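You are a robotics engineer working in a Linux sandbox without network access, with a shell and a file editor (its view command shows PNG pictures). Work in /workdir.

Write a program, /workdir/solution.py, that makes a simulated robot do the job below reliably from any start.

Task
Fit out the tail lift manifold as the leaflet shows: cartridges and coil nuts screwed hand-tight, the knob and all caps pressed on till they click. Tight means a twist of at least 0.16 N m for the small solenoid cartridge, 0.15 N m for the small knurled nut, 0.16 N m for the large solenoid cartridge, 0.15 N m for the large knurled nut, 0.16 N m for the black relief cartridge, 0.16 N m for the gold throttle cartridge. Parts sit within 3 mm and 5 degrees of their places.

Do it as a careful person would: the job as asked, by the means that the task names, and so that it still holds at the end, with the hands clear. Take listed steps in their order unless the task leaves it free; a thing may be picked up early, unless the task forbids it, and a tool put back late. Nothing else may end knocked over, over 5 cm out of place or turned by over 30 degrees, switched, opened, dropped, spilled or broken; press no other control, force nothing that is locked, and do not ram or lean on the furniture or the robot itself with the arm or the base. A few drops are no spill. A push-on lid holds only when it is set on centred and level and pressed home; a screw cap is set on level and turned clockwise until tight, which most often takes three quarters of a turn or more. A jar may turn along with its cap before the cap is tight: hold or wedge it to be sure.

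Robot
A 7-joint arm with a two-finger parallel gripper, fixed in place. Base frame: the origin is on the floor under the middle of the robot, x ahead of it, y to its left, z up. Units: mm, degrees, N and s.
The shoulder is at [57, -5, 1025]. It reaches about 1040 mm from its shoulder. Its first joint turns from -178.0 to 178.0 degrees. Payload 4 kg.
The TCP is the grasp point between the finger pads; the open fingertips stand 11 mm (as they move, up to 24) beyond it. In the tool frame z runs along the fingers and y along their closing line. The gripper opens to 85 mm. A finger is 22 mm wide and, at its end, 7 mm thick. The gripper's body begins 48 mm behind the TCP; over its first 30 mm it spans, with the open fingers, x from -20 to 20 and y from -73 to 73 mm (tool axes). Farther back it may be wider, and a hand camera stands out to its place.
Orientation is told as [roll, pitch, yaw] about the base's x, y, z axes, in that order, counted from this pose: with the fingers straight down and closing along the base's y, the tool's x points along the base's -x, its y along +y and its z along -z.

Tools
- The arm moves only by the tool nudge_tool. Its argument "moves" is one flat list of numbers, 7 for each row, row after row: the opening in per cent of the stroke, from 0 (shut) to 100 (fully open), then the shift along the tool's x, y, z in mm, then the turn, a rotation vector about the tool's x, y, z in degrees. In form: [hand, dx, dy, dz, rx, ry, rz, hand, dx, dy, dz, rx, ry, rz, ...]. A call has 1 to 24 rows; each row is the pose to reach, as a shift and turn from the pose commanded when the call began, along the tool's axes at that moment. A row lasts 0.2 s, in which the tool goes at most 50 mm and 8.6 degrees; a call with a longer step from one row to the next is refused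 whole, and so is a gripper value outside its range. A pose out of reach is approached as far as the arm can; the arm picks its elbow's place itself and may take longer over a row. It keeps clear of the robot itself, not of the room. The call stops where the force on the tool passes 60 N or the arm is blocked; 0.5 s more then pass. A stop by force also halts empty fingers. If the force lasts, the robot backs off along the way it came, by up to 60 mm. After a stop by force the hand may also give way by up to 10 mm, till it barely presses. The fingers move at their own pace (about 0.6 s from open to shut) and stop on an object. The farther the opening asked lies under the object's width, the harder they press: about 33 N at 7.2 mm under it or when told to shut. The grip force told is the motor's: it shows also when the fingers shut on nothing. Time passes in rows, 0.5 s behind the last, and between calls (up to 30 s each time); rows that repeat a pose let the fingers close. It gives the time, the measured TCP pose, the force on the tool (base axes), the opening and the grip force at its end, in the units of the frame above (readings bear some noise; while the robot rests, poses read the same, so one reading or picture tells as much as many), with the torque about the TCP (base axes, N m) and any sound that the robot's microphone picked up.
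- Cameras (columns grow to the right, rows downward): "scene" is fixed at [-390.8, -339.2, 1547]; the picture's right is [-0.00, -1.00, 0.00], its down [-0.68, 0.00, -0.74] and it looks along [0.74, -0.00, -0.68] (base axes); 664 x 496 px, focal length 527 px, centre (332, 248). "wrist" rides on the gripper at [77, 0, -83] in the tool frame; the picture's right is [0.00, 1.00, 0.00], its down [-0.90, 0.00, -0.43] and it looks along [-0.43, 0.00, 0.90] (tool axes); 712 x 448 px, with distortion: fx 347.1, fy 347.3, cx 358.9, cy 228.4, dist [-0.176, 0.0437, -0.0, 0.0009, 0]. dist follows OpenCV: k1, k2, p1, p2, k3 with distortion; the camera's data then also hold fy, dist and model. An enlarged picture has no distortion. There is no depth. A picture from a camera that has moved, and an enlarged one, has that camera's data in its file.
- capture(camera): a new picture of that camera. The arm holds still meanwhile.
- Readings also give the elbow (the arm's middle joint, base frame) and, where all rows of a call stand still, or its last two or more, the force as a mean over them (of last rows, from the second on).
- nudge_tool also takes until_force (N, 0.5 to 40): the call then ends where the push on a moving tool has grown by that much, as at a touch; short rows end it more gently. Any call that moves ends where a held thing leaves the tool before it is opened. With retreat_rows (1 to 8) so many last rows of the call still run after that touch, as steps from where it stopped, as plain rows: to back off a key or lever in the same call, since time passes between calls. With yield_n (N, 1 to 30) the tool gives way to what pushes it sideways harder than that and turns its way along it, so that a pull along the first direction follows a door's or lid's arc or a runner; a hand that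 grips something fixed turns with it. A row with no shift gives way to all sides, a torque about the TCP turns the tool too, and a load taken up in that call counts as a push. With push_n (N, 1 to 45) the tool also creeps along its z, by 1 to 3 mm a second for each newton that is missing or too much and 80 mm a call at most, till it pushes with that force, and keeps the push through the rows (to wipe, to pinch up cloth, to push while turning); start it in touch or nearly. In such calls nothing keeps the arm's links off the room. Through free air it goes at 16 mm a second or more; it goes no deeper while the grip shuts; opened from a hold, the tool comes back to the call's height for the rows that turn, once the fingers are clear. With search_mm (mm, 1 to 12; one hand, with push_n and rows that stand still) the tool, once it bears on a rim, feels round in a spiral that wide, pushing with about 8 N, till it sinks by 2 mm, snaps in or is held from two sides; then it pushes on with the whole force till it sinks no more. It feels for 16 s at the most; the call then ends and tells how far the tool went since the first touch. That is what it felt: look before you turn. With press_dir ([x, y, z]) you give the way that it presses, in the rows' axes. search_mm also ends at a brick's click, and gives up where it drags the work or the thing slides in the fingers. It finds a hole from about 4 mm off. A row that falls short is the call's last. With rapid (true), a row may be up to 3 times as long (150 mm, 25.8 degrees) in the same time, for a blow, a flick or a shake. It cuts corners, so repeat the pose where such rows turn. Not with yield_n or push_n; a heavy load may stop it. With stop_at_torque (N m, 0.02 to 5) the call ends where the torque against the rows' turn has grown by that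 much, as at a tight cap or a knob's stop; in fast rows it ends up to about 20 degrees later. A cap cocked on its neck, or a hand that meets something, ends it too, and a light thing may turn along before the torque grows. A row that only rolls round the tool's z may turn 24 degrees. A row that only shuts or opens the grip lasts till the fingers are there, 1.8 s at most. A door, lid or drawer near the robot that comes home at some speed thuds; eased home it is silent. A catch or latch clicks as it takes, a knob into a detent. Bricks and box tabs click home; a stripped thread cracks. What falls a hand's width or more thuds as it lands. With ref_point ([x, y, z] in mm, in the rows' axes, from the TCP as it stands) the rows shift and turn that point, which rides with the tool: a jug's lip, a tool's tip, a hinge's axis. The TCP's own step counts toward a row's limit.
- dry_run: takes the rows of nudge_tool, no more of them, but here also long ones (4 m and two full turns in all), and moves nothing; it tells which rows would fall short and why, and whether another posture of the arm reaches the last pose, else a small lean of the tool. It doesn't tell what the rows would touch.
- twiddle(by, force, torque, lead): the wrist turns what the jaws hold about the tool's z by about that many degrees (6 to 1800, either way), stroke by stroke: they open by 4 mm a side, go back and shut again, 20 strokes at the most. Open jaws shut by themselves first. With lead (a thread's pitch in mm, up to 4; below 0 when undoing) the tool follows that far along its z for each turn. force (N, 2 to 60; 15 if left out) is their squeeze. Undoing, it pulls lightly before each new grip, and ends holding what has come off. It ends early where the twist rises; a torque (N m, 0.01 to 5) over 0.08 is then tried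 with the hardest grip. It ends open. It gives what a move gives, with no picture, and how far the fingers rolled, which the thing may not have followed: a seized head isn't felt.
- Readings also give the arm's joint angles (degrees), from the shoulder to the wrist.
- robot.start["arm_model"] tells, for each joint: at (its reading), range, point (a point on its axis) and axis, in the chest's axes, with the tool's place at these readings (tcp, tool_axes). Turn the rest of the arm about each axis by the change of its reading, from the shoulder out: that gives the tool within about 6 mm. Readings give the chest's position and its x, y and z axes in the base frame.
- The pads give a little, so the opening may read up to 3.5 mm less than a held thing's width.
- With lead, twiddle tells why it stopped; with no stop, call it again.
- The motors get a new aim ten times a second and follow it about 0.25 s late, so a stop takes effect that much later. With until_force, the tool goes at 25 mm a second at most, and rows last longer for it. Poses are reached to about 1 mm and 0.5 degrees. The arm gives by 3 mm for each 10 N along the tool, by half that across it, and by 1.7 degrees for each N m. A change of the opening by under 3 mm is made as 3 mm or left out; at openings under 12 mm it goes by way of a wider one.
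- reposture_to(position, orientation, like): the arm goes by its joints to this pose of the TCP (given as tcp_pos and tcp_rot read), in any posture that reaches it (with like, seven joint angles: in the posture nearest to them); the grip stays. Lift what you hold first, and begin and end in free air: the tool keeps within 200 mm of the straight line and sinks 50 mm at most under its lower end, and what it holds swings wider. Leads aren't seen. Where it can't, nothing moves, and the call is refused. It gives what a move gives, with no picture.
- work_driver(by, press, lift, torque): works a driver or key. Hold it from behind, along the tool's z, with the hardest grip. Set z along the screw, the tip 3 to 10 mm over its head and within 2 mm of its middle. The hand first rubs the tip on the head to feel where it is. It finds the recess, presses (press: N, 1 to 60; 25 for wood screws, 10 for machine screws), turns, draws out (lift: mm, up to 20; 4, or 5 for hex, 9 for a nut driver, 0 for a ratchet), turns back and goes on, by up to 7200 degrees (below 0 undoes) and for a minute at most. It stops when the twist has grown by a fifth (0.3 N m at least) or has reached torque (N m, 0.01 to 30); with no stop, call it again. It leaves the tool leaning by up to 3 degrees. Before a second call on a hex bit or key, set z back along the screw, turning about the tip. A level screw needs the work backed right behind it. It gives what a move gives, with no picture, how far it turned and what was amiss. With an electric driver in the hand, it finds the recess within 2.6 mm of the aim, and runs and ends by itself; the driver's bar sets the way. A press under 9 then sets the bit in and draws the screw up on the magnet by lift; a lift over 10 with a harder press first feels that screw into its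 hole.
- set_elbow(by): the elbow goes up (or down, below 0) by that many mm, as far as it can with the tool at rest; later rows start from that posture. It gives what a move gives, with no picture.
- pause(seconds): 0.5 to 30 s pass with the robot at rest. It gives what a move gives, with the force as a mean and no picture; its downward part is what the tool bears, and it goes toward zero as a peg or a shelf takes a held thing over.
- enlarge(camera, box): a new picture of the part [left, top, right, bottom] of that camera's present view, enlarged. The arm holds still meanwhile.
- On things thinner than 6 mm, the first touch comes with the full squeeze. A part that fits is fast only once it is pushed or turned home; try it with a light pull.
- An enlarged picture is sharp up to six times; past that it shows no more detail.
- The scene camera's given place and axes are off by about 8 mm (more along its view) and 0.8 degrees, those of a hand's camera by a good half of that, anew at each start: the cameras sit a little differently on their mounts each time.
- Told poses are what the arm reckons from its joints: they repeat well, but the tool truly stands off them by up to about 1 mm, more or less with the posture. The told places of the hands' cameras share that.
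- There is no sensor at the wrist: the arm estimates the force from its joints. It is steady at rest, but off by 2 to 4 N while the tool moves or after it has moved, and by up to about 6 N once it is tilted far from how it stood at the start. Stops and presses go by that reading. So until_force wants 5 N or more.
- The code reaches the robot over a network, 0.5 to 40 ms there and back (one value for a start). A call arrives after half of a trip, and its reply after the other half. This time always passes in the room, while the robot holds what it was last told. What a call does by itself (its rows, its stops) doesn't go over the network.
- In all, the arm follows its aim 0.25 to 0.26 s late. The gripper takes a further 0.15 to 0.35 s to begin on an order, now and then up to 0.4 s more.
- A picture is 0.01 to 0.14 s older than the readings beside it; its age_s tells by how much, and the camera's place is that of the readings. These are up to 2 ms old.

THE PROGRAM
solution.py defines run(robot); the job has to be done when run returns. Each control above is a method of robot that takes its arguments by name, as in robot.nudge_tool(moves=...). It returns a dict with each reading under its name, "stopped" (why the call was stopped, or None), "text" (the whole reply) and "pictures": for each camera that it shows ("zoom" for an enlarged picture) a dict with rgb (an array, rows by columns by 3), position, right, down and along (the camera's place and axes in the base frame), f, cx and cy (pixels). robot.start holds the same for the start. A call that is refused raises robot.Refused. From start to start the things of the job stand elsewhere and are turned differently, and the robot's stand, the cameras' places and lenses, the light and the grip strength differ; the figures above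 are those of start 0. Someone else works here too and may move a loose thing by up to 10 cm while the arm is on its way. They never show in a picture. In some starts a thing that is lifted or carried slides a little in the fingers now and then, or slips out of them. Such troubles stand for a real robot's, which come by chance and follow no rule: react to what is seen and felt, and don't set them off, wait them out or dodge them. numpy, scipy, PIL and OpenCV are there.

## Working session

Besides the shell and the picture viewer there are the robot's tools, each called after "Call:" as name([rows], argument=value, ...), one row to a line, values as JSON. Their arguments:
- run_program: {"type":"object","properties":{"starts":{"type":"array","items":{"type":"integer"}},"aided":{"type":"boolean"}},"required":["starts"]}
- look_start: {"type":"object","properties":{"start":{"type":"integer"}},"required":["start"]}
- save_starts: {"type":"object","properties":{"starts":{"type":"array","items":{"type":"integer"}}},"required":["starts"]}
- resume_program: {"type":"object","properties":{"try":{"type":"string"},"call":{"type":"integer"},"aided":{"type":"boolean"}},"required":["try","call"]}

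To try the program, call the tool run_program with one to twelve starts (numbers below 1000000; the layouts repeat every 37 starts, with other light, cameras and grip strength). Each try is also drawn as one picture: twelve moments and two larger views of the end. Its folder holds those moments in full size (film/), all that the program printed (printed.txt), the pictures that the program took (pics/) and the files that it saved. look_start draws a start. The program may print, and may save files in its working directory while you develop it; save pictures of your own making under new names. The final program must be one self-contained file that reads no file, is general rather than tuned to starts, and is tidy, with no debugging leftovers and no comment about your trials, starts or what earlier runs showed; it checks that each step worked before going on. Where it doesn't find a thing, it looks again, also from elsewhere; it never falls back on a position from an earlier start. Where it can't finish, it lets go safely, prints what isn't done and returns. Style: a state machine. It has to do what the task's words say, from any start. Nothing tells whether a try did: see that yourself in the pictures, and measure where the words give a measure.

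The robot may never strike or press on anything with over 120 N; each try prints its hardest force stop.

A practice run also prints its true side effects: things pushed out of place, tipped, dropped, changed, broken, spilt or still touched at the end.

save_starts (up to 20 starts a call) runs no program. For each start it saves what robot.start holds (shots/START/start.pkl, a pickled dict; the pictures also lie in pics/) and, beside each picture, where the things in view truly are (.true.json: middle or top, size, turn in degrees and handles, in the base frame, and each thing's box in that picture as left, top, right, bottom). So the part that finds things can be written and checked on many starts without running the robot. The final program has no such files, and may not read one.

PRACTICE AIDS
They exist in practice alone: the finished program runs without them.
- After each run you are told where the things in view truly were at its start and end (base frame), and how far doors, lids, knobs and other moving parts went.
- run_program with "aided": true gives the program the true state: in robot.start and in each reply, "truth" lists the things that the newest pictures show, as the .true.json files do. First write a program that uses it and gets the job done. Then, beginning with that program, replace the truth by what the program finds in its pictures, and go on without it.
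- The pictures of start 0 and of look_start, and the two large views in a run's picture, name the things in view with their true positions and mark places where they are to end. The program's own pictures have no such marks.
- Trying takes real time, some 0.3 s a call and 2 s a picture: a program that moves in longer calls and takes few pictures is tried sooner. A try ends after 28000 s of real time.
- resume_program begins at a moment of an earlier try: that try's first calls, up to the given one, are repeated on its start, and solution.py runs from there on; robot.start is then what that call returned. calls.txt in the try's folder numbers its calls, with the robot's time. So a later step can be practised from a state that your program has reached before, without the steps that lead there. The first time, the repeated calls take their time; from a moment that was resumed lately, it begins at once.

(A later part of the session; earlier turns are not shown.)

```bash
cd /workdir; cat src/i_job.py
```

```text
# ---------------------------------------------------------------- the job

PATIENCE = 8


class Job:
    """The state machine: each state does a piece of the work, checks it and names the next state."""

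    def __init__(self, robot):
        self.robot, self.arm = robot, Arm(robot)
        self.mount = inverse(self.arm.tcp) @ View(robot.start['pictures']['wrist']).told
        self.fix, self.gains = np.eye(4), np.ones(3)
        self.manifold = self.bench = None
        self.todo, self.skipped, self.faults = list(STEPS), [], 0
        self.part = self.hold = self.move = self.goal = self.here = self.lost = None
        self.held = self.aside = self.proof = False
        self.spare, self.looks, self.asides = [], 0, 0

    def run(self):
        state = self.locate
        while state:
            try:
                state = state()
            except (Fault, self.robot.Refused) as fault:
                print(f'{self.step if self.bench else "setting up"}: {fault}')
                state = self.recover

    @property
    def step(self):
        return self.todo[0]

    @property
    def lying_about(self):
        """The kinds of all the parts that are not on the manifold or in the hand."""
        kinds = [step.kind for step in STEPS if step not in self.bench.fitted]
        if self.held:
            kinds.remove(self.part.kind)
        return kinds

    # ------------------------------------------------------------ seeing and moving

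    def space(self, without=None):
        return Space(self.arm.chain, self.bench.besides(without) if self.bench else [])

    def view(self, picture=None):
        blocker = Thing(fingers(round(self.arm.width)), self.arm.tcp)
        return View(picture or self.arm.picture(), self.fix, self.gains, [blocker])

    def close_up(self, view, thing, margin=8.):
        """An enlarged picture of a thing that the view shows."""
        pixels = view.project(thing.cloud)
        half = (np.ptp(pixels, axis=0) / 2 + margin * view.scale(thing.middle)) / view.size
        half = view.size * np.clip(half.max(), 1 / 12, 1 / 2)
        centre = np.clip((pixels.min(0) + pixels.max(0)) / 2, half, view.size - half)
        return self.view(self.arm.picture(frame=[int(value) for value in (*(centre - half), *(centre + half))]))

    def go(self, goal):
        """Bring the hand, and what it holds, through free air to a pose."""
        space, arm = self.space(), self.arm
        load = carry(inverse(self.hold.tool), self.part.shape.cloud[::3]) if self.held else None
        width, speed = max(arm.width, arm.opening), 100 if self.held else 235
        path = (self.held and space.low_route(arm.tcp, arm.joints, goal, width, load, self.bench.top)
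                or space.route(arm.tcp, arm.joints, goal, width, load))
        if path and arm.follow(paced(path, speed, 8.2) + [goal]):
            return
        self.check_load()
        if path and 'force' in arm.stopped:
            raise Fault('the hand met something on its way')
        high = [space.raised(tool, max(BENCH + 400 - tool[2, 3], 0)) for tool in (arm.tcp, goal)]
        arm.line(high[0])
        joints = arm.chain.posture(high[1])
        path = joints is not None and arm.reposture(high[1], joints) and space.route(arm.tcp, arm.joints, goal, width, load)
        if not (path and arm.follow(paced(path, speed, 8.2) + [goal])):
            self.check_load()
            raise Fault('the arm finds no way there')

    def check_load(self):
        if self.held and self.arm.width < self.hold.least - 5:
            self.held, self.part.frame = False, self.arm.tcp @ inverse(self.hold.tool)
            raise self.lose('has slipped out of the fingers')

    def lose(self, how):
        """The fault of a part whose place is no longer known."""
        self.lost, self.bench.loose = self.part, [thing for thing in self.bench.loose if thing is not self.part]
        return Fault(f'the {self.part.kind.name} {how}')

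    def look_at(self, point, ways, distance, across=None):
        """A picture of a point from the first of these directions that the arm can take, or None."""
        space = self.space()
        for way in ways:
            flat = unit(np.cross(UP, point - self.arm.chain.shoulder)) if across is None else across
            for turn in (0, 45, -45, 90, -90, 180) if across is None else (0,):
                right = unit(np.cross(np.cross(way, rot('z', turn) @ -flat), way))
                camera = pose(point + distance * way, np.c_[right, np.cross(-way, right), -way])
                tool = camera @ inverse(self.mount)
                if lowest(tool, FULL) > 50 and self.arm.chain.spans(tool, 10) and space.gap(tool, self.arm.opening) > 15 and (
                        self.arm.chain.posture(tool) is not None):
                    self.go(tool)
                    self.arm.rest()
                    return self.view()
        return None

    def overlook(self, point, across=None, distance=400.):
        """A picture of the bench round a point, from as straight above as the arm can."""
        inward = unit((self.arm.chain.shoulder - point) * (1, 1, 0))
        return self.look_at(point, [unit(UP + inward * slope) for slope in np.arange(0, 1.3, .12)], distance, across)

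    def overview(self, rows):
        spots = [(x, y, -HEIGHT) for index, y in enumerate(rows) for x in (-420, -220, 0, 200, 380)[::(-1) ** index]]
        views = [self.overlook(carry(self.manifold, spot), -self.manifold[:3, 0]) for spot in spots]
        return [view for view in views if view]

    def sighted(self, view):
        """The manifold's pose as this picture has it."""
        others = [thing for thing in self.bench.besides(self.bench.block) if thing is not self.bench.plate]
        if self.held:
            others.append(Thing(self.part.shape, self.arm.tcp @ inverse(self.hold.tool)))
        pivot = self.step.seat(self.manifold, 0)
        block, share = fit(self.bench.block, [view], (1, 1, 1, .05, .05, .1), (2.5, 1.5, 1), others, pivot)
        if share < .3:
            raise Fault('the manifold is not to be seen where it stood')
        return block.frame

    # ------------------------------------------------------------ setting up

    def locate(self):
        """Find the manifold and bring the arm into a plain posture over it."""
        arm, pictures = self.arm, [self.robot.start['pictures'][name] for name in ('scene', 'wrist')]
        arm.grip(FULL)
        for azimuth in (0, -50, 50, -100, 100, None):
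            guess = next((frame for frame in (find_manifold(View(p)) for p in pictures) if frame is not None), None)
            if guess is not None:
                axes = downward(heading(guess[:3, 1]) + 180, 21)
                station = pose(carry(guess, (0, 40, 350)) - axes @ self.mount[:3, 3], axes)
                if self.swing_to(station):
                    self.manifold = find_manifold(View(arm.picture()))
                    if self.manifold is not None:
                        return self.survey
            if azimuth is not None:
                self.swing_to(pose(arm.chain.shoulder + rot('z', azimuth) @ (450, 0, 60), downward(azimuth + 180, 21)))
                pictures = [arm.picture('scene'), arm.picture()]
        print('The manifold is not to be found.')
        return self.finish

    def swing_to(self, tool):
        joints = self.arm.chain.posture(tool)
        arrived = joints is not None and self.arm.reposture(tool, joints)
        self.arm.rest()
        return arrived

    def survey(self):
        """Look over the bench, measure the camera's mount on the manifold and find the parts."""
        self.bench, self.fix, self.gains = None, np.eye(4), np.ones(3)
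        views = self.overview((30,))
        self.gains = balance(views)
        views = [view.corrected(self.fix, self.gains) for view in views]
        self.bench = self.furnish(views)
        near, yaw = [], heading(self.manifold[:3, 1]) + 180
        for x, z, rolls in ((90, 70, (-90, 0, 90)), (0, 135, (130, 0, -130)), (-90, 70, (-90, 0, 90))):
            for roll in rolls:
                tool = pose(carry(self.manifold, (x, -10, z)), downward(yaw + roll))
                if self.arm.chain.spans(tool) and self.arm.chain.posture(tool) is not None:
                    self.go(tool)
                    self.arm.rest()
                    near.append(self.view())
        nipples = [Thing(shape, self.manifold) for shape in NIPPLES]
        self.fix, self.manifold, agreement = calibrate(near, self.manifold, nipples, BENCH + HEIGHT)
        if agreement < .5:
            self.bench = None
            raise Fault('the pictures of the manifold do not agree')
        views, near = ([view.corrected(self.fix, self.gains) for view in group] for group in (views, near))
        self.bench = self.furnish(views)
        self.bench.update(views, self.lying_about)
        if len(self.bench.loose) < len(STEPS):
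            self.bench.update(near, self.lying_about)
        return self.choose

    def furnish(self, views):
        leaflet = find_leaflet(views, self.manifold)
        if leaflet is None:
            leaflet = find_leaflet(self.overview((160,)), self.manifold)
        if leaflet is None:
            self.bench = None
            raise Fault('the leaflet, which the arm has to keep clear of, is not to be found')
        return Bench(self.manifold, leaflet, bench_top(views, self.manifold))

    # ------------------------------------------------------------ fetching a part

    def choose(self):
        if not self.todo:
            return self.finish
        if self.step in self.bench.fitted:
            return self.inspect
        parts = [thing for thing in self.bench.loose if thing.kind is self.step.kind]
        if self.lost or not parts:
            return self.seek
        space, self.aside = self.space(), False
        parts = [thing for thing in parts if thing.bottom > LEVELS[-1] - 5] or parts
        for self.part in sorted(parts, key=lambda thing: np.linalg.norm(thing.middle - self.arm.tcp[:3, 3])):
            if self.plan(space):
                return self.approach
        return self.make_room

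    def seek(self):
        """Look for a missing part: where it was lost, over the bench, on the manifold and along the bench's edges."""
        lost, self.lost = self.lost, None
        kind = lost.kind if lost else self.step.kind

        def found(views=()):
            views = [view for view in views if view]
            if views:
                self.bench.update(views, self.lying_about, any_way=True)
            return sum(thing.kind is kind for thing in self.bench.loose) >= self.lying_about.count(kind)

        if found():
            return self.choose
        self.arm.grip(FULL)
        if lost:
            spots = np.r_[lost.middle[:2], BENCH] + circle(70, 0, 2) @ self.manifold[:3, :3].T
            if found([self.overlook(spot, distance=330) for spot in spots]):
                return self.choose
        if found(self.overview((30,))):
            return self.choose
        sides = ((-330, 0), (-180, 0), (-90, -90), (90, -90), (180, 0), (90, 90), (-90, 90))
        views = [view for view in (self.overlook(carry(self.manifold, (*side, -HEIGHT)), distance=260) for side in sides) if view]
        if not found(views):
            charts = [Chart(view, self.bench.top, self.bench.besides(None)) for view in views]
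            self.bench.loose += filter(None, [rummage(charts, kind, self.bench)])
        if found() or found(self.overview((-120, 200))):
            return self.choose
        self.faults += 2
        raise Fault(f'the {kind.name} is not to be found')

    def seats(self, manifold, height):
        spins = (0,) if self.step.kind.family == 'coil' else range(0, 360, 15)
        return [self.step.seat(manifold, height) @ spun(spin) for spin in spins]

    def destination(self, space, hold, least):
        """The move that sets the part, so held, on its place or else aside on the bench."""
        step = self.step
        if self.aside:
            return space.set_down(hold, self.spare, HOVER, least)
        return space.set_down(hold, self.seats(self.manifold, step.rests), step.meets + 12 - step.rests, least)

    def plan(self, space):
        """Choose how to take the part so that it can also be set down; False where there is no way."""
        after, known = self.space(without=self.part), {}

        def onward(way, hold):
            key = hold if self.part.kind.family == 'coil' or self.aside else way
            if key not in known:
                known[key] = self.destination(after, hold, 1.5)
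            return known[key] and known[key].cost

        self.move = space.pick_up(self.part, self.mount, self.spare if self.aside else self.seats(self.manifold, 0), onward)
        return bool(self.move) and (self.aside or self.move.cost < 60 + 12 * self.faults)

    def make_room(self):
        """The part cannot go straight to its place: set it aside first, or else push it into the open."""
        space, self.aside = self.space(), True
        self.faults += .5
        for tilt in self.part.kind.stable if self.faults < PATIENCE else ():
            self.spare = self.spare_poses(tilt)
            if self.asides < 4 and self.plan(space):
                return self.approach
        if self.faults > PATIENCE:
            raise Fault('the part lies where the hand cannot take it')
        return self.shove

    def shove(self):
        """Push the part along the bench with the shut fingertips."""
        arm, part = self.arm, self.part
        found = self.space(without=part).way_out(part, self.bench.top, int(self.faults) % 4 * 2)
        if not found:
            raise self.lose('lies where the hand cannot get at it')
        move, shift, on_top = found
        self.asides = 0
        arm.opening = FULL
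        self.go(move.above(HOVER))
        arm.rest()
        before = part.middle
        self.bench.update([self.view()], self.lying_about)
        if part not in self.bench.loose or np.linalg.norm(part.middle - before) > 4:
            return self.choose
        arm.grip(0)
        if arm.line(move.above(8), 25, until_force=8) and arm.line(move.above(-6 * on_top), 7, until_force=6) != on_top:
            if on_top and part.kind.family == 'cartridge':
                arm.stroke(shift, 10)
            else:
                arm.line(shifted(arm.aim, shift), 20, until_force=12)
            part.frame = shifted(part.frame, .9 * (arm.tcp - move.tool)[:3, 3] * (1, 1, 0))
        arm.line(shifted(arm.aim, HOVER * UP), 60)
        arm.grip(FULL)
        self.bench.update([self.view()], self.lying_about, any_way=True)
        return self.choose

    def spare_poses(self, tilt):
        """Poses for the part on a free spot of the bench within easy reach."""
        spots = carry(self.manifold, list(product(range(-500, 501, 20), range(-300, 301, 20), (10 - HEIGHT,))))
        outward = spots - self.arm.chain.shoulder
        room = np.minimum(self.space(without=self.part).tree.query(spots)[0], -1.3 * beyond(self.bench.top, spots))
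< truncated lines 304-395 >
...cp, self.part.kind
        guess = Thing(kind.shape, tcp @ inverse(self.hold.tool), kind)
        close, pivot = self.close_up(view, guess, 12), tcp @ pose((0, 0, tip(self.hold.width) - 6))
        best = (guess, 0)
        for reach, swing in ((1.5, 0), (4, 0), (9, 0), *product((5,), (10, -10, 20, -20, 30, -30, 42, -42))):
            seen, spread = Thing(kind.shape, pivot @ pose(axes=rot('y', swing)) @ inverse(pivot) @ guess.frame, kind), reach / 1.5
            seen, _ = fit(seen, [close], (spread, .7, spread, .3, 1.5 * spread, .3), (reach, reach / 2, 1), (), pivot)
            if kind.family == 'coil':
                seen = plugged(seen, [close], (), 9)
            elif kind.family == 'cartridge':
                seen, _ = fit(seen, [close], (.1, .1, .1, 0, 0, 5), (2, 1), (), seen.frame)
            best = max(best, fit(seen, [close], (.7, .5, .7, .3, 1, .3), (.6, .4), (), pivot), key=lambda result: result[1])
            if best[1] > .75 - abs(swing) / 200:
                break
        if best[1] < .66 - .06 * min(self.faults, 5):
            return False
        self.hold = Hold(inverse(best[0].frame) @ tcp, self.hold.least, self.hold.width)
        return True

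    def carry_over(self):
        """Carry the part over its place and line it up there by eye."""
        arm, space = self.arm, self.space()
        self.move = self.destination(space, self.hold, -.5)
        if not self.move:
            raise Fault('the part cannot be set down as it is held')
        self.go(shifted(self.move.tool, (HOVER / 2 if self.aside else self.step.meets + 14 - self.step.rests) * UP))
        arm.rest()
        self.check_load()
        view, self.goal = self.view(), self.move.tool @ inverse(self.hold.tool)
        self.part.sure = self.measure_hold(view)
        slide = untwist(inverse(self.move.tool) @ self.goal @ self.hold.tool)
        if np.linalg.norm(slide[3:]) > 7 and self.looks < 3:
            self.looks += 1
            return self.carry_over
        if self.aside:
            return self.put_aside
        if not self.part.sure:
            raise Fault('the part is not to be made out in the fingers')
        if space.gap(self.goal @ self.hold.tool, self.hold.width) < -.5:
            raise Fault('the part has slid too far in the fingers')
        self.here = self.sighted(view)
        self.goal = self.here @ inverse(self.manifold) @ self.goal
        return self.set_on

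    def put_aside(self):
        """Lower the part till it touches the bench, and let it go."""
        arm, tool = self.arm, self.goal @ self.hold.tool
        if arm.line(shifted(tool, 6 * UP), 20, until_force=7):
            arm.line(shifted(tool, -14 * UP), 7, until_force=6)
        self.check_load()
        self.part.frame = self.goal
        self.let_go(self.move.opening, HOVER)
        if not self.part.sure:
            raise self.lose('was put down as it hung in the fingers')
        self.bench.loose.append(self.part)
        return self.choose

    def let_go(self, opening, rise):
        arm = self.arm
        arm.grip(opening)
        self.held = False
        start, way = arm.aim, upward(arm.aim)
        arm.follow(paced([start, shifted(start, 15 * way)], 50, 8)
                   + paced([shifted(start, 15 * way), shifted(start, max(rise, 20) * way)], 150, 8))

    # ------------------------------------------------------------ fitting it

    def height(self):
        """How high over the block the lower end of the part between the fingers is."""
        return (inverse(self.here) @ self.arm.tcp @ inverse(self.hold.tool))[2, 3]

    def set_on(self):
        """Lower the part on to its place; where it lands on a rim, feel for the way in."""
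        arm, step = self.arm, self.step
        is_cap = step.kind.family == 'cap'
        down = step.rests + (7 if is_cap else 2)

        def tool_at(height):
            return shifted(self.goal @ self.hold.tool, (height - step.rests) * UP)

        def astray():
            return np.linalg.norm((arm.tcp - tool_at(0))[:2, 3]) > 4.5

        arm.clicked = False
        arm.line(tool_at(step.meets + 4), 40, hold=1)
        arm.line(tool_at(step.rests - 2.5), 10, until_force=7)
        for _ in range(2):
            self.check_load()
            if self.height() > down and not astray():
                arm.feel(3, 10)
        self.check_load()
        if astray() or self.height() > (down if is_cap or step.twist else step.meets - 12):
            arm.line(shifted(arm.aim, (step.meets + 14 - self.height()) * UP), 40)
            self.check_load()
            self.faults += 1
            if self.faults % 3:
                return self.carry_over
            raise Fault('the part does not go on')
        if is_cap and not arm.clicked:
            arm.line(tool_at(step.rests - 6), 6, until_force=16)
        height = max(self.height(), step.home)
        self.proof = arm.clicked if is_cap else not step.twist and height < down
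        self.bench.fitted[step] = Thing(step.kind.shape, shifted(
            self.manifold @ inverse(self.here) @ self.goal, (height - step.rests) * UP), step.kind)
        self.let_go(self.move.opening, step.kind.length + height - arm.tcp[2, 3] + self.here[2, 3] + 45)
        return self.screw if step.twist else self.press if is_cap and not self.proof else self.inspect

    def press(self):
        """Press the part with the shut fingertips till it clicks."""
        arm, step, part = self.arm, self.step, self.bench.fitted[self.step]
        move = self.space(without=part).set_down(TIPS, self.seats(self.manifold, step.home + step.kind.length), 40, 0)
        if not move:
            raise Fault('the hand cannot get at the part to press it')
        proud = part.frame[2, 3] - self.manifold[2, 3] - step.home
        self.go(shifted(move.tool, (proud + 30) * UP))
        arm.grip(0)
        arm.clicked = False
        if arm.line(shifted(move.tool, (proud + 4) * UP), 25, until_force=8):
            arm.line(shifted(move.tool, -14 * UP), 6, until_force=min(34 + 3 * self.faults, 40))
        self.proof |= arm.clicked
        arm.line(shifted(arm.aim, 45 * UP), 100)
        return self.inspect

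    def straddle(self, part, band, leans, shortest, longest):
        """Bring the open fingers down round a band of a part on its place.

        Gives the opening and the angle through which the hand is free to turn clockwise from there."""
        arm, step, space = self.arm, self.step, self.space(without=part)
        low, high, least, sided = band
        width, seat = least * (1.155 if sided else 1), step.seat(self.manifold, step.home)
        opening, reach = width + 9, min(high - low - 3, 24)
        for lean in leans:
            tool = pose((0, 0, high - reach + abs(lean) / 6.3), downward(0, lean)) @ pose((0, 0, -tip(width)))
            self.hold = Hold(tool, least, width)
            first, last = space.arc(seat, self.hold, opening, longest)
            if last - first >= shortest and hand_gap(tool, width + 4, part.shape.cloud) > .5:
                break
        else:
            raise Fault('the hand has no room to turn the part')

        def tool_at(manifold, rise):
            return step.seat(manifold, part.frame[2, 3] - self.manifold[2, 3] + rise) @ spun(last) @ self.hold.tool

        arm.opening = opening + 20
        self.go(tool_at(self.manifold, step.kind.length - high + reach + 12))
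        arm.rest()
        self.here = self.sighted(self.view())
        arm.grip(opening)
        if not (arm.line(tool_at(self.here, reach + 4), 40)
                and arm.line(tool_at(self.here, 0), 15, hold=1, until_force=8)):
            raise Fault('the fingers met something on the way down')
        return opening, last - first

    def leave(self, part, opening):
        """Note how far down the part has come, and take the fingers off it."""
        step = self.step
        part.frame = step.seat(self.manifold, max(self.height(), step.home))
        self.let_go(opening, step.kind.length - self.hold.tool[2, 3] + 40)

    def wind_back(self, start):
        """Turn the open hand anticlockwise round the part to a pose that it started from."""
        angle = (20 - heading((self.arm.tcp[:3, :3] @ start[:3, :3].T)[:, 0])) % 360 - 20
        if angle > 1:
            self.arm.wind(self.step.seat(self.here, 0), angle, 24, 0)
        self.arm.line(start, 20)

    def screw(self):
        """Run the part down its thread, by its stem where it has a long one."""
        arm, step, part = self.arm, self.step, self.bench.fitted[self.step]
        opening, _ = self.straddle(part, step.kind.bands[-1] if step.kind.length > 100 else step.kind.head, (0,), 120, 240)
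        start, left, turned, down = arm.aim, self.height() - step.home, 0., False
        while not down and turned < 360 * (left + 2) / LEAD:
            turned += max(arm.twiddle(720, .2), 90)
            down, empty = bool(arm.stopped), arm.width < 3
            self.wind_back(shifted(start, -min(LEAD * turned / 360, left) * UP))
        self.leave(part, opening)
        return self.tighten if down and not empty else self.inspect

    def tighten(self):
        """Turn the part by its head, in slow strokes, till two in a row are stopped by the twist."""
        arm, step, part = self.arm, self.step, self.bench.fitted[self.step]
        opening, stroke = self.straddle(part, step.kind.head, (0, 25, -25, 32, -32), 40, 80)
        seat, start, stops = step.seat(self.here, 0), arm.aim, 0
        while stops < 2 and self.height() > step.home - 2:
            arm.grip(0)
            if not self.hold.fits(arm.width):
                break
            arm.wind(seat, -stroke, 2.5, -LEAD * stroke / 360, stop_at_torque=step.twist)
            stops = stops + 1 if 'torque' in arm.stopped else 0
            angle = -heading((arm.tcp[:3, :3] @ start[:3, :3].T)[:, 0])
            arm.grip(opening)
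            if stops < 2:
                start = shifted(start, -LEAD * angle / 360 * UP)
                self.wind_back(start)
        self.proof = stops == 2
        self.leave(part, opening)
        return self.inspect

    def gauge(self, part, view):
        """How far a picture shows the part off its home, as a shift and a turn; None where it does not show it."""
        step, others = self.step, self.bench.besides(part)
        home = step.seat(self.sighted(view), step.home)
        proud = part.frame[2, 3] - self.manifold[2, 3] - step.home
        guesses = [Thing(part.shape, home @ pose((0, 0, lift)) @ spun(spin), part.kind)
                   for lift in {0, 3, 6, 10, round(proud)}
                   for spin in ((0, 20, 40) if part.kind.family == 'cartridge' else (0,))]
        close = self.close_up(view, Thing(part.shape, shifted(home, proud / 2 * UP)), 10 + abs(proud) / 2)
        seen, share = max((fit(guess, [close], (.4, .4, 1.5, 1, 1, 5), (2, 1, .6), others, guess.frame) for guess in guesses),
                          key=lambda result: result[1] - (result[0].frame[2, 3] - home[2, 3]) / 200)
        if part.kind.family == 'coil':
            seen, share = fit(plugged(seen, [close], others, 30), [close], (.4, .4, .4, 0, 0, 0), (1, .6), others)
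        if share < .55:
            return None
        offset = inverse(home) @ seen.frame
        part.frame = step.seat(self.manifold, step.home) @ offset
        return np.r_[offset[:3, 3], tilt_of(offset), heading(offset[:3, 0]) * (part.kind.family == 'coil')]

    def inspect(self):
        """See that the part sits home, from the side where there is doubt; if it does not, work on it again."""
        step, part = self.step, self.bench.fitted[self.step]
        family = part.kind.family

        def seated(offset):
            return offset is not None and (abs(offset) < (2, 2, 2, 4, 3.5)).all()

        self.arm.grip(FULL if self.space().gap(self.arm.tcp, FULL) > 5 else self.arm.opening)
        offset = self.gauge(part, self.view())
        if not (seated(offset) and self.proof):
            ways = [self.manifold[:3, :3] @ unit(rot('z', turn) @ (0, -slope, 1))
                    for slope in (1, .6, .3) for turn in (0, 30, -30, 60, -60)]
            view = self.look_at(part.middle, ways[::-1] if family == 'coil' else ways, 190)
            offset = self.gauge(part, view) if view else offset
        if (seated(offset) and family in ('spacer', 'coil')
                or self.proof and (offset is None or seated(offset) or self.faults > PATIENCE / 2)):
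            self.todo.pop(0)
            self.faults = self.looks = self.asides = 0
            return self.choose
        self.faults += 1
        if self.faults > PATIENCE:
            raise Fault('the part does not go home')
        if offset is not None and step.twist and (self.proof or offset[2] < step.rests - step.home - 1.5):
            return self.screw if offset[2] > 1 else self.tighten
        if offset is not None and family == 'cap' and (self.proof or offset[3] < 6 and self.faults < 3):
            return self.press
        self.part = self.bench.fitted.pop(step)
        if offset is None:
            raise self.lose('is not on its place')
        part.sure = True
        self.bench.loose.append(part)
        return self.choose

    # ------------------------------------------------------------ trouble, and the end

    def recover(self):
        """Get clear after a fault and try again; give up a place after too many."""
        self.faults, self.looks = self.faults + 1, 0
        if self.held:
            return self.unload
        if self.faults > PATIENCE:
            if not self.bench:
                return self.finish
            self.skipped += [step for step in self.todo if step.place == self.step.place]
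            self.todo, self.faults = [step for step in self.todo if step not in self.skipped], 0
        self.rise(max(70 - lowest(self.arm.tcp, self.arm.width), 30))
        return self.choose if self.bench else self.locate

    def rise(self, height):
        self.arm.line(self.space().raised(self.arm.aim, height), 80)

    def unload(self):
        """Find a spot on the bench for a part that cannot go to its place as it is held."""
        space, self.aside = self.space(), True
        for lift, tilt in product((0, 5, 12), self.part.kind.stable) if self.faults <= PATIENCE + 2 else ():
            self.spare = [shifted(frame, lift * UP) for frame in self.spare_poses(tilt)]
            if self.destination(space, self.hold, -.5):
                return self.carry_over
        self.arm.line(shifted(self.arm.aim, (BENCH - self.arm.aim[2, 3]) * UP), 12, until_force=6)
        self.part.frame = self.arm.tcp @ inverse(self.hold.tool)
        self.let_go(self.hold.width + 10, HOVER)
        raise self.lose('had to be put down where it was')

    def finish(self):
        """Take the hand clear and tell what is left undone."""
        self.rise(100)
        for step in self.skipped + self.todo:
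            print(f'Not done: {step}')


def run(robot):
    Job(robot).run()
```

```bash
cd /workdir; sed -n 300,398p src/i_job.py
```

```text
        """Poses for the part on a free spot of the bench within easy reach."""
        spots = carry(self.manifold, list(product(range(-500, 501, 20), range(-300, 301, 20), (10 - HEIGHT,))))
        outward = spots - self.arm.chain.shoulder
        room = np.minimum(self.space(without=self.part).tree.query(spots)[0], -1.3 * beyond(self.bench.top, spots))
        best = (np.minimum(room, 110) - np.maximum(abs(np.hypot(*outward[:, :2].T) - 540) - 70, 0) / 2
                - np.linalg.norm(spots - self.part.middle, axis=1) / 40 - 200 * (self.bench.level_at(spots) > BENCH)).argmax()
        turns = range(0, 360, 15) if tilt == 0 else heading(outward[best]) + np.arange(90, 271, 30)
        frames = [self.part.kind.resting(*spots[best, :2], BENCH, tilt, turn).frame for turn in turns]
        if tilt == 90 and self.part.kind.family != 'coil':
            frames = [frame @ spun(spin) for frame in frames for spin in range(0, 360, 30)]
        return frames

    def approach(self):
        """Hover over the part and see whether it is still where, and what, it was taken for."""
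        part, arm, move = self.part, self.arm, self.move
        if part.kind.family == 'cap' and not part.sure:
            return self.examine
        arm.opening = min(move.opening + 30, FULL)
        self.go(move.above(HOVER))
        arm.rest()
        view, before = self.view(), part.frame
        self.bench.update([view], self.lying_about)
        if part not in self.bench.loose:
            raise self.lose('is no longer there')
        others = self.bench.besides(part)
        charts = [Chart(picture, self.bench.top, others) for picture in (view, self.close_up(view, part, 14))]
        closer, share = settle(resolve(part, charts, others, True)[0], [charts[1].view], others, (1, .7))
        if share < .3:
            raise self.lose('is not what lies there')
        part.frame = closer.frame
        tool, change = part.frame @ move.hold.tool, untwist(inverse(before) @ part.frame)
        part.sure &= tilt_of(twist(change)) < 30
        lift = max(FLOOR - lowest(tool, move.hold.width), 0)
        move.tool = shifted(tool, lift * UP)
        if (abs(change[:3]).max() < 15 and abs(change[3:]).max() < 8 and lift < 1.5 and (part.sure or part.kind.family != 'cap')
                and self.space().entry(move.tool, (move.opening,), HOVER, .3)):
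            return self.take
        self.looks += 1
        if self.looks > 4:
            raise Fault(f'the pose of the {part.kind.name} stays unclear')
        return self.approach if self.plan(self.space()) else self.choose

    def examine(self):
        """See which end of a cap is the open one."""
        part = self.part
        others, axis = self.bench.besides(part), part.frame[:3, 2]
        if 45 < tilt_of(part.frame) < 135:
            ways = [unit(UP + slope * side * rot('z', turn) @ axis)
                    for slope in (.8, .55) for turn in (0, 25, -25) for side in (1, -1)]
        else:
            ways = [unit(UP + point) for radius in (.01, .3, .6) for point in circle(radius, 0, 6)]
        rims = carry(part.frame, np.r_[circle(part.kind.girth, 0), circle(part.kind.girth, part.kind.length)])
        ways.sort(key=lambda way: np.any([t.shape.hides(t.frame, part.middle + 200 * way, rims) for t in others], 0).sum() // 4)
        view = self.look_at(part.middle, ways, 200)
        if view:
            self.bench.update([view], self.lying_about)
        if not view or part not in self.bench.loose:
            raise self.lose('is not to be seen')
        close = self.close_up(view, part)
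        part.frame = resolve(part, [Chart(picture, self.bench.top, others) for picture in (view, close)], others, True)[0].frame
        eye = carry(inverse(part.frame), view.eye)
        if (hollow(close, part, others) > .5) != (eye[2] < 0):
            part.frame = flipped(part).frame
        self.looks += 1
        part.sure = abs(unit(eye)[2]) > .38 or self.looks > 2
        return self.choose

    def take(self):
        """Go down round the part, shut the fingers on it and lift it."""
        part, arm, move = self.part, self.arm, self.move
        self.asides += self.aside
        arm.grip(move.opening)
        if not (arm.follow(paced([arm.aim, move.above(HOVER - 1), move.above(36)], 100, 8))
                and arm.line(move.above(3), 25, until_force=8)):
            raise self.lose('has something in its way')
        view, others, shift = self.view(), self.bench.besides(part), np.zeros(3)
        if view.shows(part.cloud, others).mean() > .6:
            seen, share = settle(part, [view], others, (2, 1))
            if share < .25:
                raise self.lose('is not between the fingers')
            shift = ((seen.middle - part.middle) * (1, 1, 0)).clip(-2, 2)
        arm.line(shifted(move.tool, shift), 10, hold=1, until_force=7)
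        arm.grip(0)
        self.hold = Hold(inverse(shifted(part.frame, shift)) @ arm.tcp, move.hold.least, move.hold.width)
        if not (self.hold.fits(arm.width) and arm.line(shifted(arm.aim, 8 * upward(move.tool)), 25, until_force=20)):
            arm.grip(move.opening)
            raise self.lose('does not come up with the fingers')
        self.bench.loose.remove(part)
        self.held = True
        arm.line(move.above(25), 60)
        self.check_load()
        return self.carry_over

    def measure_hold(self, view):
        """See how the part now sits in the fingers; False where it is not to be made out."""
        tcp, kind = self.arm.tcp, self.part.kind
        guess = Thing(kind.shape, tcp @ inverse(self.hold.tool), kind)
        close, pivot = self.close_up(view, guess, 12), tcp @ pose((0, 0, tip(self.hold.width) - 6))
        best = (guess, 0)
```

```bash
cd /workdir; cat src/h_plan.py
```

```text
# ---------------------------------------------------------------- planning

ALLOWANCE = np.array([0, 0, 1, 2, 2, 2, 4, 4, 5, 5, 6, 10.])
FLOOR = 2.8
HOVER = 66.


@lru_cache(None)
def hand_corners(width):
    boxes = hand(width).reshape(-1, 2, 3)
    picks = np.array(list(product((0, 1), repeat=3)))
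    corners = boxes[:, picks, np.arange(3)]
    return np.concatenate([corners, corners * (1, -1, 1)], 1)


def hand_gap(tool, width, points):
    """How near the points come to the hand."""
    local = np.float32(tool[:3, :3].T) @ np.asarray(points, np.float32).T - np.float32(tool[:3, 3] @ tool[:3, :3])[:, None]
    local[1] = abs(local[1])
    x, y, z = local
    local = local[:, (z < 48) & (y < 98) & (x > -84) & (x < 126) & ((z < -24) | (abs(x) < 42) & (y < width / 2 + 56))]
    boxes = np.float32(hand(round(width)))
    outside = local - local.clip(boxes[:, :3, None], boxes[:, 3:, None])
    return (np.sqrt(np.einsum('bkn,bkn->bn', outside, outside).min(1, initial=900)) - ALLOWANCE).min()


def lowest(tools, width):
    """How high the hand stands over the bench."""
    heights = np.einsum('...k,bck->...bc', tools[..., 2, :3], hand_corners(round(width))).min(-1) - ALLOWANCE
    return heights.min(-1) + tools[..., 2, 3] - BENCH


def upward(tool):
    """The way up that keeps a thing between the open fingers."""
    return unit(UP - tool[2, 1] * tool[:3, 1])


@dataclass(eq=False)
class Hold:
    """The tool's pose in the frame of a part, and the least and most that the part measures between the fingers."""
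    tool: np.ndarray
    least: float
    width: float
    cost: float = 0.

    def fits(self, opening):
        return self.least - 4 < opening < self.width + 1.5


TIPS = Hold(pose((0, 0, tip(0)), downward(0)), 0, 0)


@lru_cache(None)
def holds(kind):
    """Ways to hold a kind of part, each of which may also be spun about its axis."""
    found = []
    leans = np.r_[np.arange(-60, 61, 7.5), np.arange(75, 300, 15)]
    for low, high, least, sided in kind.bands:
        width, line = least * (1.155 if sided else 1), np.outer(np.arange(low + .5, high), UP)
        heights = np.linspace(low + 4, high - 1.5, 5 if high - low < 20 else 7)
        for height, lean, depth, aside in product(heights, leans, (3.5, 7), (0, -5, 5)):
            tool = pose((0, 0, height), downward(0, lean)) @ pose((aside, 0, depth - tip(width)))
            x, _, z = carry(inverse(tool), line).T
            purchase = np.minimum(11 - abs(x), np.minimum(tip(width) - z, z - tip(width) + 37)).clip(0, 5).sum() / 5
            if purchase > 2 and (lean % 180 or depth < 5) and hand_gap(tool, width + 4, kind.core.cloud) > .5:
                lever = abs(height - 45) / 4 + 4 * (not sided) if kind.family == 'cartridge' else 0
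                found.append(Hold(tool, least, width, 60 / min(purchase, 18) + abs(aside) + lever))
    for depth in (6, 3, -2) if kind.length < FULL - 12 else ():
        tool = pose((0, 0, kind.length / 2), rot('x', 90)) @ pose((0, 0, depth - tip(kind.length)))
        if depth > 0 or kind.family != 'cartridge':
            found.append(Hold(tool, kind.length, kind.length, 20 - depth))
    return found


@dataclass(eq=False)
class Move:
    """A pose for the hand, to be reached from above with that opening."""
    tool: np.ndarray
    opening: float
    cost: float
    hold: Hold = None

    def above(self, height):
        return shifted(self.tool, height * upward(self.tool))


def tilt_cost(tools):
    tilts = np.degrees(np.arccos(np.clip(-tools[..., 2, 2], -1, 1)))
    return np.where(tilts < 63, tilts ** 2 / 250 + np.minimum(tilts, 7) / 3, np.inf)


class Space:
    """The room that the robot's reach and the things on the bench leave for the hand."""

    def __init__(self, chain, things):
        column = [circle(80, z, 24, chain.points[0]) for z in np.arange(BENCH, chain.shoulder[2] + 60, 20)]
        self.chain, self.things = chain, things
        self.points = np.float32(np.concatenate(column + [thing.cloud for thing in things]))
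        self.tree = cKDTree(self.points[sum(map(len, column)):] if things else [(0, 0, 0)])
        self.walls = [(inverse(thing.frame), solid) for thing in things if thing.kind is None
                      for solid in thing.shape.solids if solid.sharp.all()]

    def gap(self, tool, width):
        gap = hand_gap(tool, width, self.points)
        corners = carry(tool, hand_corners(round(width)))
        for frame, solid in self.walls if 0 < gap < 8 else ():
            outside = (carry(frame, corners) @ solid.normals.T - solid.offsets).max(-1)
            gap = min(gap, (outside.min(1) - ALLOWANCE).min())
        return gap

    def forearm_gap(self, joints):
        points = self.chain.forward(joints)[1]
        return self.tree.query(np.linspace(points[:, 3], points[:, 5], 8), distance_upper_bound=120)[0].min() - 60

    def entry(self, tool, openings, rise, least):
        """The move down to a pose with the first opening that leaves room to spare, or else the least gap; or None."""
        best = None
        for opening in openings:
            gap = np.inf
            for lift in (0, *np.arange(10, rise, 18), rise):
                gap = min(gap, self.gap(shifted(tool, lift * upward(tool)), opening))
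                if gap < least:
                    break
            else:
                cost = max(6.5 - gap, 0) ** 2 / 3 + (openings[0] - opening) / 2
                best = Move(tool, opening, cost) if best is None or cost < best.cost else best
                if gap > 5:
                    break
        joints = best and self.chain.posture(tool)
        if joints is None or not self.chain.spans(best.above(rise)) or self.forearm_gap(joints) < 10:
            return None
        best.cost += abs(joints[6]) / 60 + max(30 - self.chain.room(joints), 0) / 3 + max(20 - abs(joints[5]), 0) / 5
        return best

    def cheapest(self, tools, costs, judge, width, floor=FLOOR):
        """The cheapest of the moves that judge makes of these poses, given by their numbers; or None."""
        usable = self.chain.spans(tools, 4) & (lowest(tools, width) > floor)
        stretch = self.chain.stretch(tools)
        costs = costs + tilt_cost(tools) + np.maximum(np.maximum(stretch - SPAN[1], SPAN[0] - stretch) + 30, 0) / 4
        best, since, usable = None, 0, usable & np.isfinite(costs)
        for index in np.flatnonzero(usable)[np.argsort(costs[usable])]:
            if best and (costs[index] > best.cost or since > 60):
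                break
            move, since = judge(index), since + bool(best)
            if move and (best is None or move.cost + costs[index] < best.cost):
                best = move
                best.cost += costs[index]
        return best

    def set_down(self, hold, frames, rise, least):
        """The best move that brings a part, so held, into one of these poses."""
        tools, openings = np.array(frames) @ hold.tool, (hold.width + 10, hold.width + 5)
        return self.cheapest(tools, np.zeros(len(tools)), lambda index: self.entry(tools[index], openings, rise, least),
                             hold.width, FLOOR + least - 1.5)

    def pick_up(self, thing, mount, goals, onward):
        """The best move to take a part by a hold for which onward gives a cost, not None; it carries that hold."""
        ways, spins = holds(thing.kind), np.array([spun(spin) for spin in range(0, 360, 15)])
        tools = (thing.frame @ spins @ np.array([way.tool for way in ways])[:, None]).reshape(-1, 4, 4)
        slopes = np.degrees(np.arcsin(abs(tools[:, 2, 1]).clip(0, 1)))
        later = tilt_cost(np.array(goals)[:, None] @ np.array([way.tool for way in ways])).min(0)
        costs = np.repeat([way.cost for way in ways] + later, len(spins)) + np.where(slopes < 38, .6 * slopes, np.inf)
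        keep = np.flatnonzero(np.isfinite(costs))
        others, cloud = [other for other in self.things if other is not thing], thing.cloud
        near = [other for other in others if np.linalg.norm(other.middle - thing.middle) < other.shape.radius + 120]

        def judge(index):
            tool, way = tools[keep[index]], ways[keep[index] // len(spins)]
            if lowest(tool, way.width + 12) < FLOOR - 1 or hand_gap(tool, way.width + 4, cloud) < .5:
                return None
            move = self.entry(tool, (way.width + 16, way.width + 11, way.width + 6), HOVER, 1.5)
            hold = Hold(inverse(thing.frame) @ tool, way.least, way.width, way.cost)
            further = move and onward(way, hold)
            if further is None:
                return None
            eye = (move.above(HOVER) @ mount)[:3, 3]
            hidden = np.any([other.shape.hides(other.frame, eye, cloud[::9]) for other in near] + [cloud[::9, 0] > np.inf], 0)
            plug = 6 * (1 - hold.tool[1, 0]) * (thing.kind.family == 'coil')
            move.cost, move.hold = move.cost + further - later[keep[index] // len(spins)] + 25 * hidden.mean() + plug, hold
            return move

        return self.cheapest(tools[keep], costs[keep], judge, min(way.width for way in ways))

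    def arc(self, seat, hold, opening, longest):
        """The widest range of spins, up to the longest, through which the hand can turn a part in this seat."""
        spins, rolls = np.arange(0, 360, 10), []
        for spin in spins:
            tool = seat @ spun(spin) @ hold.tool
            free = self.chain.spans(tool, 15) and self.gap(tool, opening) > 2
            joints = self.chain.posture(tool) if free else None
            rolls.append(np.nan if joints is None or self.chain.room(joints) < 22 else joints[6])
        rolls, found = np.tile(rolls, 2), []
        for first in range(len(spins)):
            count = np.argmin(np.r_[abs(np.diff(rolls[first:first + 1 + longest // 10])) < 40, False])
            found += [(count, -abs(rolls[first:first + count + 1]).max(), spins[first])] * bool(count)
        count, _, first = max(found, default=(0, 0, 0))
        return first, first + 10 * count

    def raised(self, tool, rise):
        """A pose so much higher, drawn in or out where the reach asks for it."""
        tool = shifted(tool, rise * UP)
        outward = unit((tool[:3, 3] - WRIST * tool[:3, 2] - self.chain.shoulder) * (1, 1, 0))
        for _ in range(30 * bool(rise)):
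            if self.chain.spans(tool, 8):
                break
            tool = shifted(tool, outward * (8 if self.chain.stretch(tool) < np.mean(SPAN) else -8))
        return tool

    def room(self, tool, width, load):
        """How near the hand and the points of its load come to anything, and how high over the bench they are."""
        if load is None:
            return self.gap(tool, width), lowest(tool, width)
        points = carry(tool, load)
        return (min(self.gap(tool, width), self.tree.query(points, distance_upper_bound=40)[0].min()),
                min(lowest(tool, width), points[:, 2].min() - BENCH))

    def route(self, start, joints, goal, width, load):
        """A free path to the goal for the hand and its load, over whatever is in the way; or None."""
        needs = np.minimum(np.minimum(self.room(start, width, load), self.room(goal, width, load)) - 2, (18, 60))
        rises = (0, 40, 90, 160, 260)
        firsts = [self.chain.solve(self.raised(start, rise), [joints]) for rise in rises]
        lasts = [self.chain.posture(self.raised(goal, rise), joints) for rise in rises]
        for up, down in sorted(product(range(len(rises)), repeat=2), key=lambda pair: rises[pair[0]] + rises[pair[1]]):
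            if not firsts[up][1][0] or lasts[down] is None:
                continue
            postures = sweep(firsts[up][0][0], lasts[down])
            path = [*between(start, self.raised(start, rises[up]), np.linspace(0, 1, 1 + rises[up] // 20)),
                    *self.chain.forward(postures)[0][1:-1],
                    *between(goal, self.raised(goal, rises[down]), np.linspace(0, 1, 1 + rises[down] // 20))[::-1]]
            middle = range(rises[up] // 20, len(path) - rises[down] // 20)
            wide = np.minimum(needs[0] + 4 * np.minimum(np.arange(len(path)), np.arange(len(path))[::-1]), 18)
            if self.forearm_gap(postures) > 10 and all(
                    (np.array(self.room(path[index], width, load)) >= (wide[index] if index in middle else needs[0], needs[1])).all()
                    for index in np.random.default_rng(0).permutation(len(path))):
                return path
        return None

    def lane(self, start, goal, girth, top, step=10.):
        """A line between two points, seen from above, that keeps a thing over bare bench and away from its edges."""
        spots = np.array(list(product(*(np.arange(min(ends) - 200, max(ends) + 200, step) for ends in zip(start[:2], goal[:2])))))
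        room = cKDTree(self.points[:, :2]).query(spots)[0] - girth
        reach = np.linalg.norm(spots - self.chain.shoulder[:2], axis=1)
        cost = (1 + 8 * np.clip(1 - room / 25, 0, 1) + np.maximum(beyond(top, spots) + 80, 0) / 10
                + np.maximum(abs(reach - 500) - 170, 0) / 5)
        grid = cKDTree(spots)
        pairs = grid.query_pairs(2.3 * step, output_type='ndarray')
        weights = cost[pairs].sum(1) * np.linalg.norm(spots[pairs[:, 0]] - spots[pairs[:, 1]], axis=1)
        first, last = grid.query([start[:2], goal[:2]])[1]
        _, onward = dijkstra(coo_matrix((weights, pairs.T), (len(spots),) * 2), False, last, return_predecessors=True)
        line = [first]
        while line[-1] != last:
            line.append(onward[line[-1]])
        return np.r_[[start[:2]], gaussian_filter1d(spots[line], 1, axis=0, mode='nearest')[1:-1], [goal[:2]]]

    def low_route(self, start, joints, goal, width, load, top):
        """A path on which a load would not fall far: along its lane, and no higher than it has to be; or None."""
        last = self.chain.posture(goal, joints)
        if last is None:
            return None
        middle = load.mean(0)
        line = self.lane(carry(start, middle), carry(goal, middle), np.ptp(carry(goal, load)[:, :2], axis=0).max() / 2, top)
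        along = np.r_[0, np.cumsum(np.linalg.norm(np.diff(line, axis=0), axis=1) + 1e-3)]
        postures = sweep(joints, last, int(along[-1] / 12))
        stations = np.linspace(0, along[-1], len(postures))
        tools = self.chain.forward(postures)[0]
        tools[0], tools[-1] = start, goal
        tools[:, :2, 3] = np.transpose([np.interp(stations, along, values) for values in line.T]) - tools[:, :2, :3] @ middle
        apart = abs(stations - stations[:, None])
        for _ in range(5):
            for tool in tools:
                tool[2, 3] += 22 - self.room(tool, width, load)[1]
                while self.room(tool, width, load)[0] < 13 and tool[2, 3] < BENCH + 330:
                    tool[2, 3] += 10
            tools[[0, -1], 2, 3] = np.maximum(tools[[0, -1], 2, 3], (start[2, 3], goal[2, 3]))
            tools[:, 2, 3] = (tools[:, 2, 3] - 1.8 * np.maximum(apart - 13, 0)).max(1)
            stretch = self.chain.stretch(tools)
            over, under = ((excess - .8 * apart).max(1).clip(0) for excess in (stretch - SPAN[1] + 22, SPAN[0] + 22 - stretch))
            if self.chain.spans(tools, 12)[1:-1].all():
                break
            draws = (over - under).clip(-2 * apart[[0, -1]].min(0), 2 * apart[[0, -1]].min(0))
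            tools = np.array([self.leant(tool, carry(tool, middle), draw) for tool, draw in zip(tools, draws)])
        postures, reached = self.chain.solve(tools, postures)
        if (reached.all() and self.chain.spans(tools).all() and self.chain.room(postures).min() > 3
                and abs(np.diff(postures, axis=0)).max() < 15 and self.forearm_gap(postures) > 10
                and min(self.room(tool, width, load)[0] for tool in tools) > 10):
            return [start, *tools, goal]
        return None

    def leant(self, tool, pivot, draw):
        """The pose leant about a point, so that the wrist comes that much nearer to the shoulder."""
        wrist = carry(tool, (0, 0, -WRIST))
        axis = np.cross(wrist - pivot, unit(self.chain.shoulder - wrist))
        return twist(np.r_[pivot, np.degrees(draw * axis / max(axis @ axis, 1e4))]) @ shifted(tool, -pivot)

    def handiness(self, thing):
        """How much room a plain grip from above would have round a part, up to 5 mm."""
        low, high, least, _ = thing.kind.head
        x, y, _ = carry(thing.frame, (0, 0, (low + high) / 2))
        yaws = heading(thing.frame[:3, 2]) + np.array([0, 180]) if thing.lying else range(0, 360, 30)
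        tools = [pose((x, y, thing.bottom + 6 + tip(least)), downward(yaw)) for yaw in yaws]
        return max(min(self.gap(tool, least + 14), 5) if self.chain.spans(tool, 15) else 0 for tool in tools)

    def way_out(self, thing, top, skip):
        """How the shut fingertips can bring a thing into the open, by pushing it from behind or else from on top.

        Gives their move down, their shift from there and whether they are on top; or None."""
        kind, cloud = thing.kind, thing.cloud
        crown = carry(thing.frame, (0, 0, (kind.head[0] + kind.head[1]) / 2))
        crown[2] = cloud[np.linalg.norm((cloud - crown)[:, :2], axis=1) < 13, 2].max()

        def merit(shift):
            room = np.array([np.minimum(self.tree.query(cloud[::3] + share * shift)[0], 45) for share in middles(8, 1)])
            reach = np.linalg.norm((crown + shift - self.chain.shoulder)[:2])
            return (10 * self.handiness(thing.moved(shift)) + room[-1].mean() / 2 + 12 * min(room.min(), 4)
                    - np.linalg.norm(shift) / 6 - max(abs(reach - 520) - 130, 0) / 2 - max(beyond(top, crown + shift) + 70, 0))

        ways = [max(((merit(way * length), *way * length) for length in (15, 25, 40, 60, 90, 130))) for way in circle(1)]
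        shifts = [np.array(way[1:]) for way in sorted(ways, reverse=True)[skip:skip + 9]]
        for first, on_top, rank in product((0, 3, 6), (False, True), range(3)):
            way, length = unit(shifts[first + rank]), min(np.linalg.norm(shifts[first + rank]), 50)
            x, y, _ = ((cloud - crown) @ rot('z', heading(way))).T
            behind = np.r_[crown[:2], thing.bottom] + way * (x[abs(y) < 15].min() - 17)
            spots = [(crown if on_top else behind + (FLOOR + 1 + abs(lean) / 5) * UP, lean) for lean in (0, 12, -12, 25, -25)]
            frames = [pose(spot, rot('z', heading(way) + yaw) @ rot('y', lean))
                      for spot, lean in spots for yaw in range(0, 360, 30 if on_top else 90)]
            shift = way * (length if on_top else length + 8)
            clear = [frame for frame in frames if (on_top or hand_gap(frame @ TIPS.tool, 0, cloud) > 2)
                     and self.chain.spans(shifted(frame, shift) @ TIPS.tool, 5)
                     and all(self.gap(shifted(frame, share * shift) @ TIPS.tool, 0) > 2 for share in (.3, .6, 1))]
            move = clear and self.set_down(TIPS, clear, HOVER, 1.5)
            if move:
                return move, shift, on_top
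        return None
```

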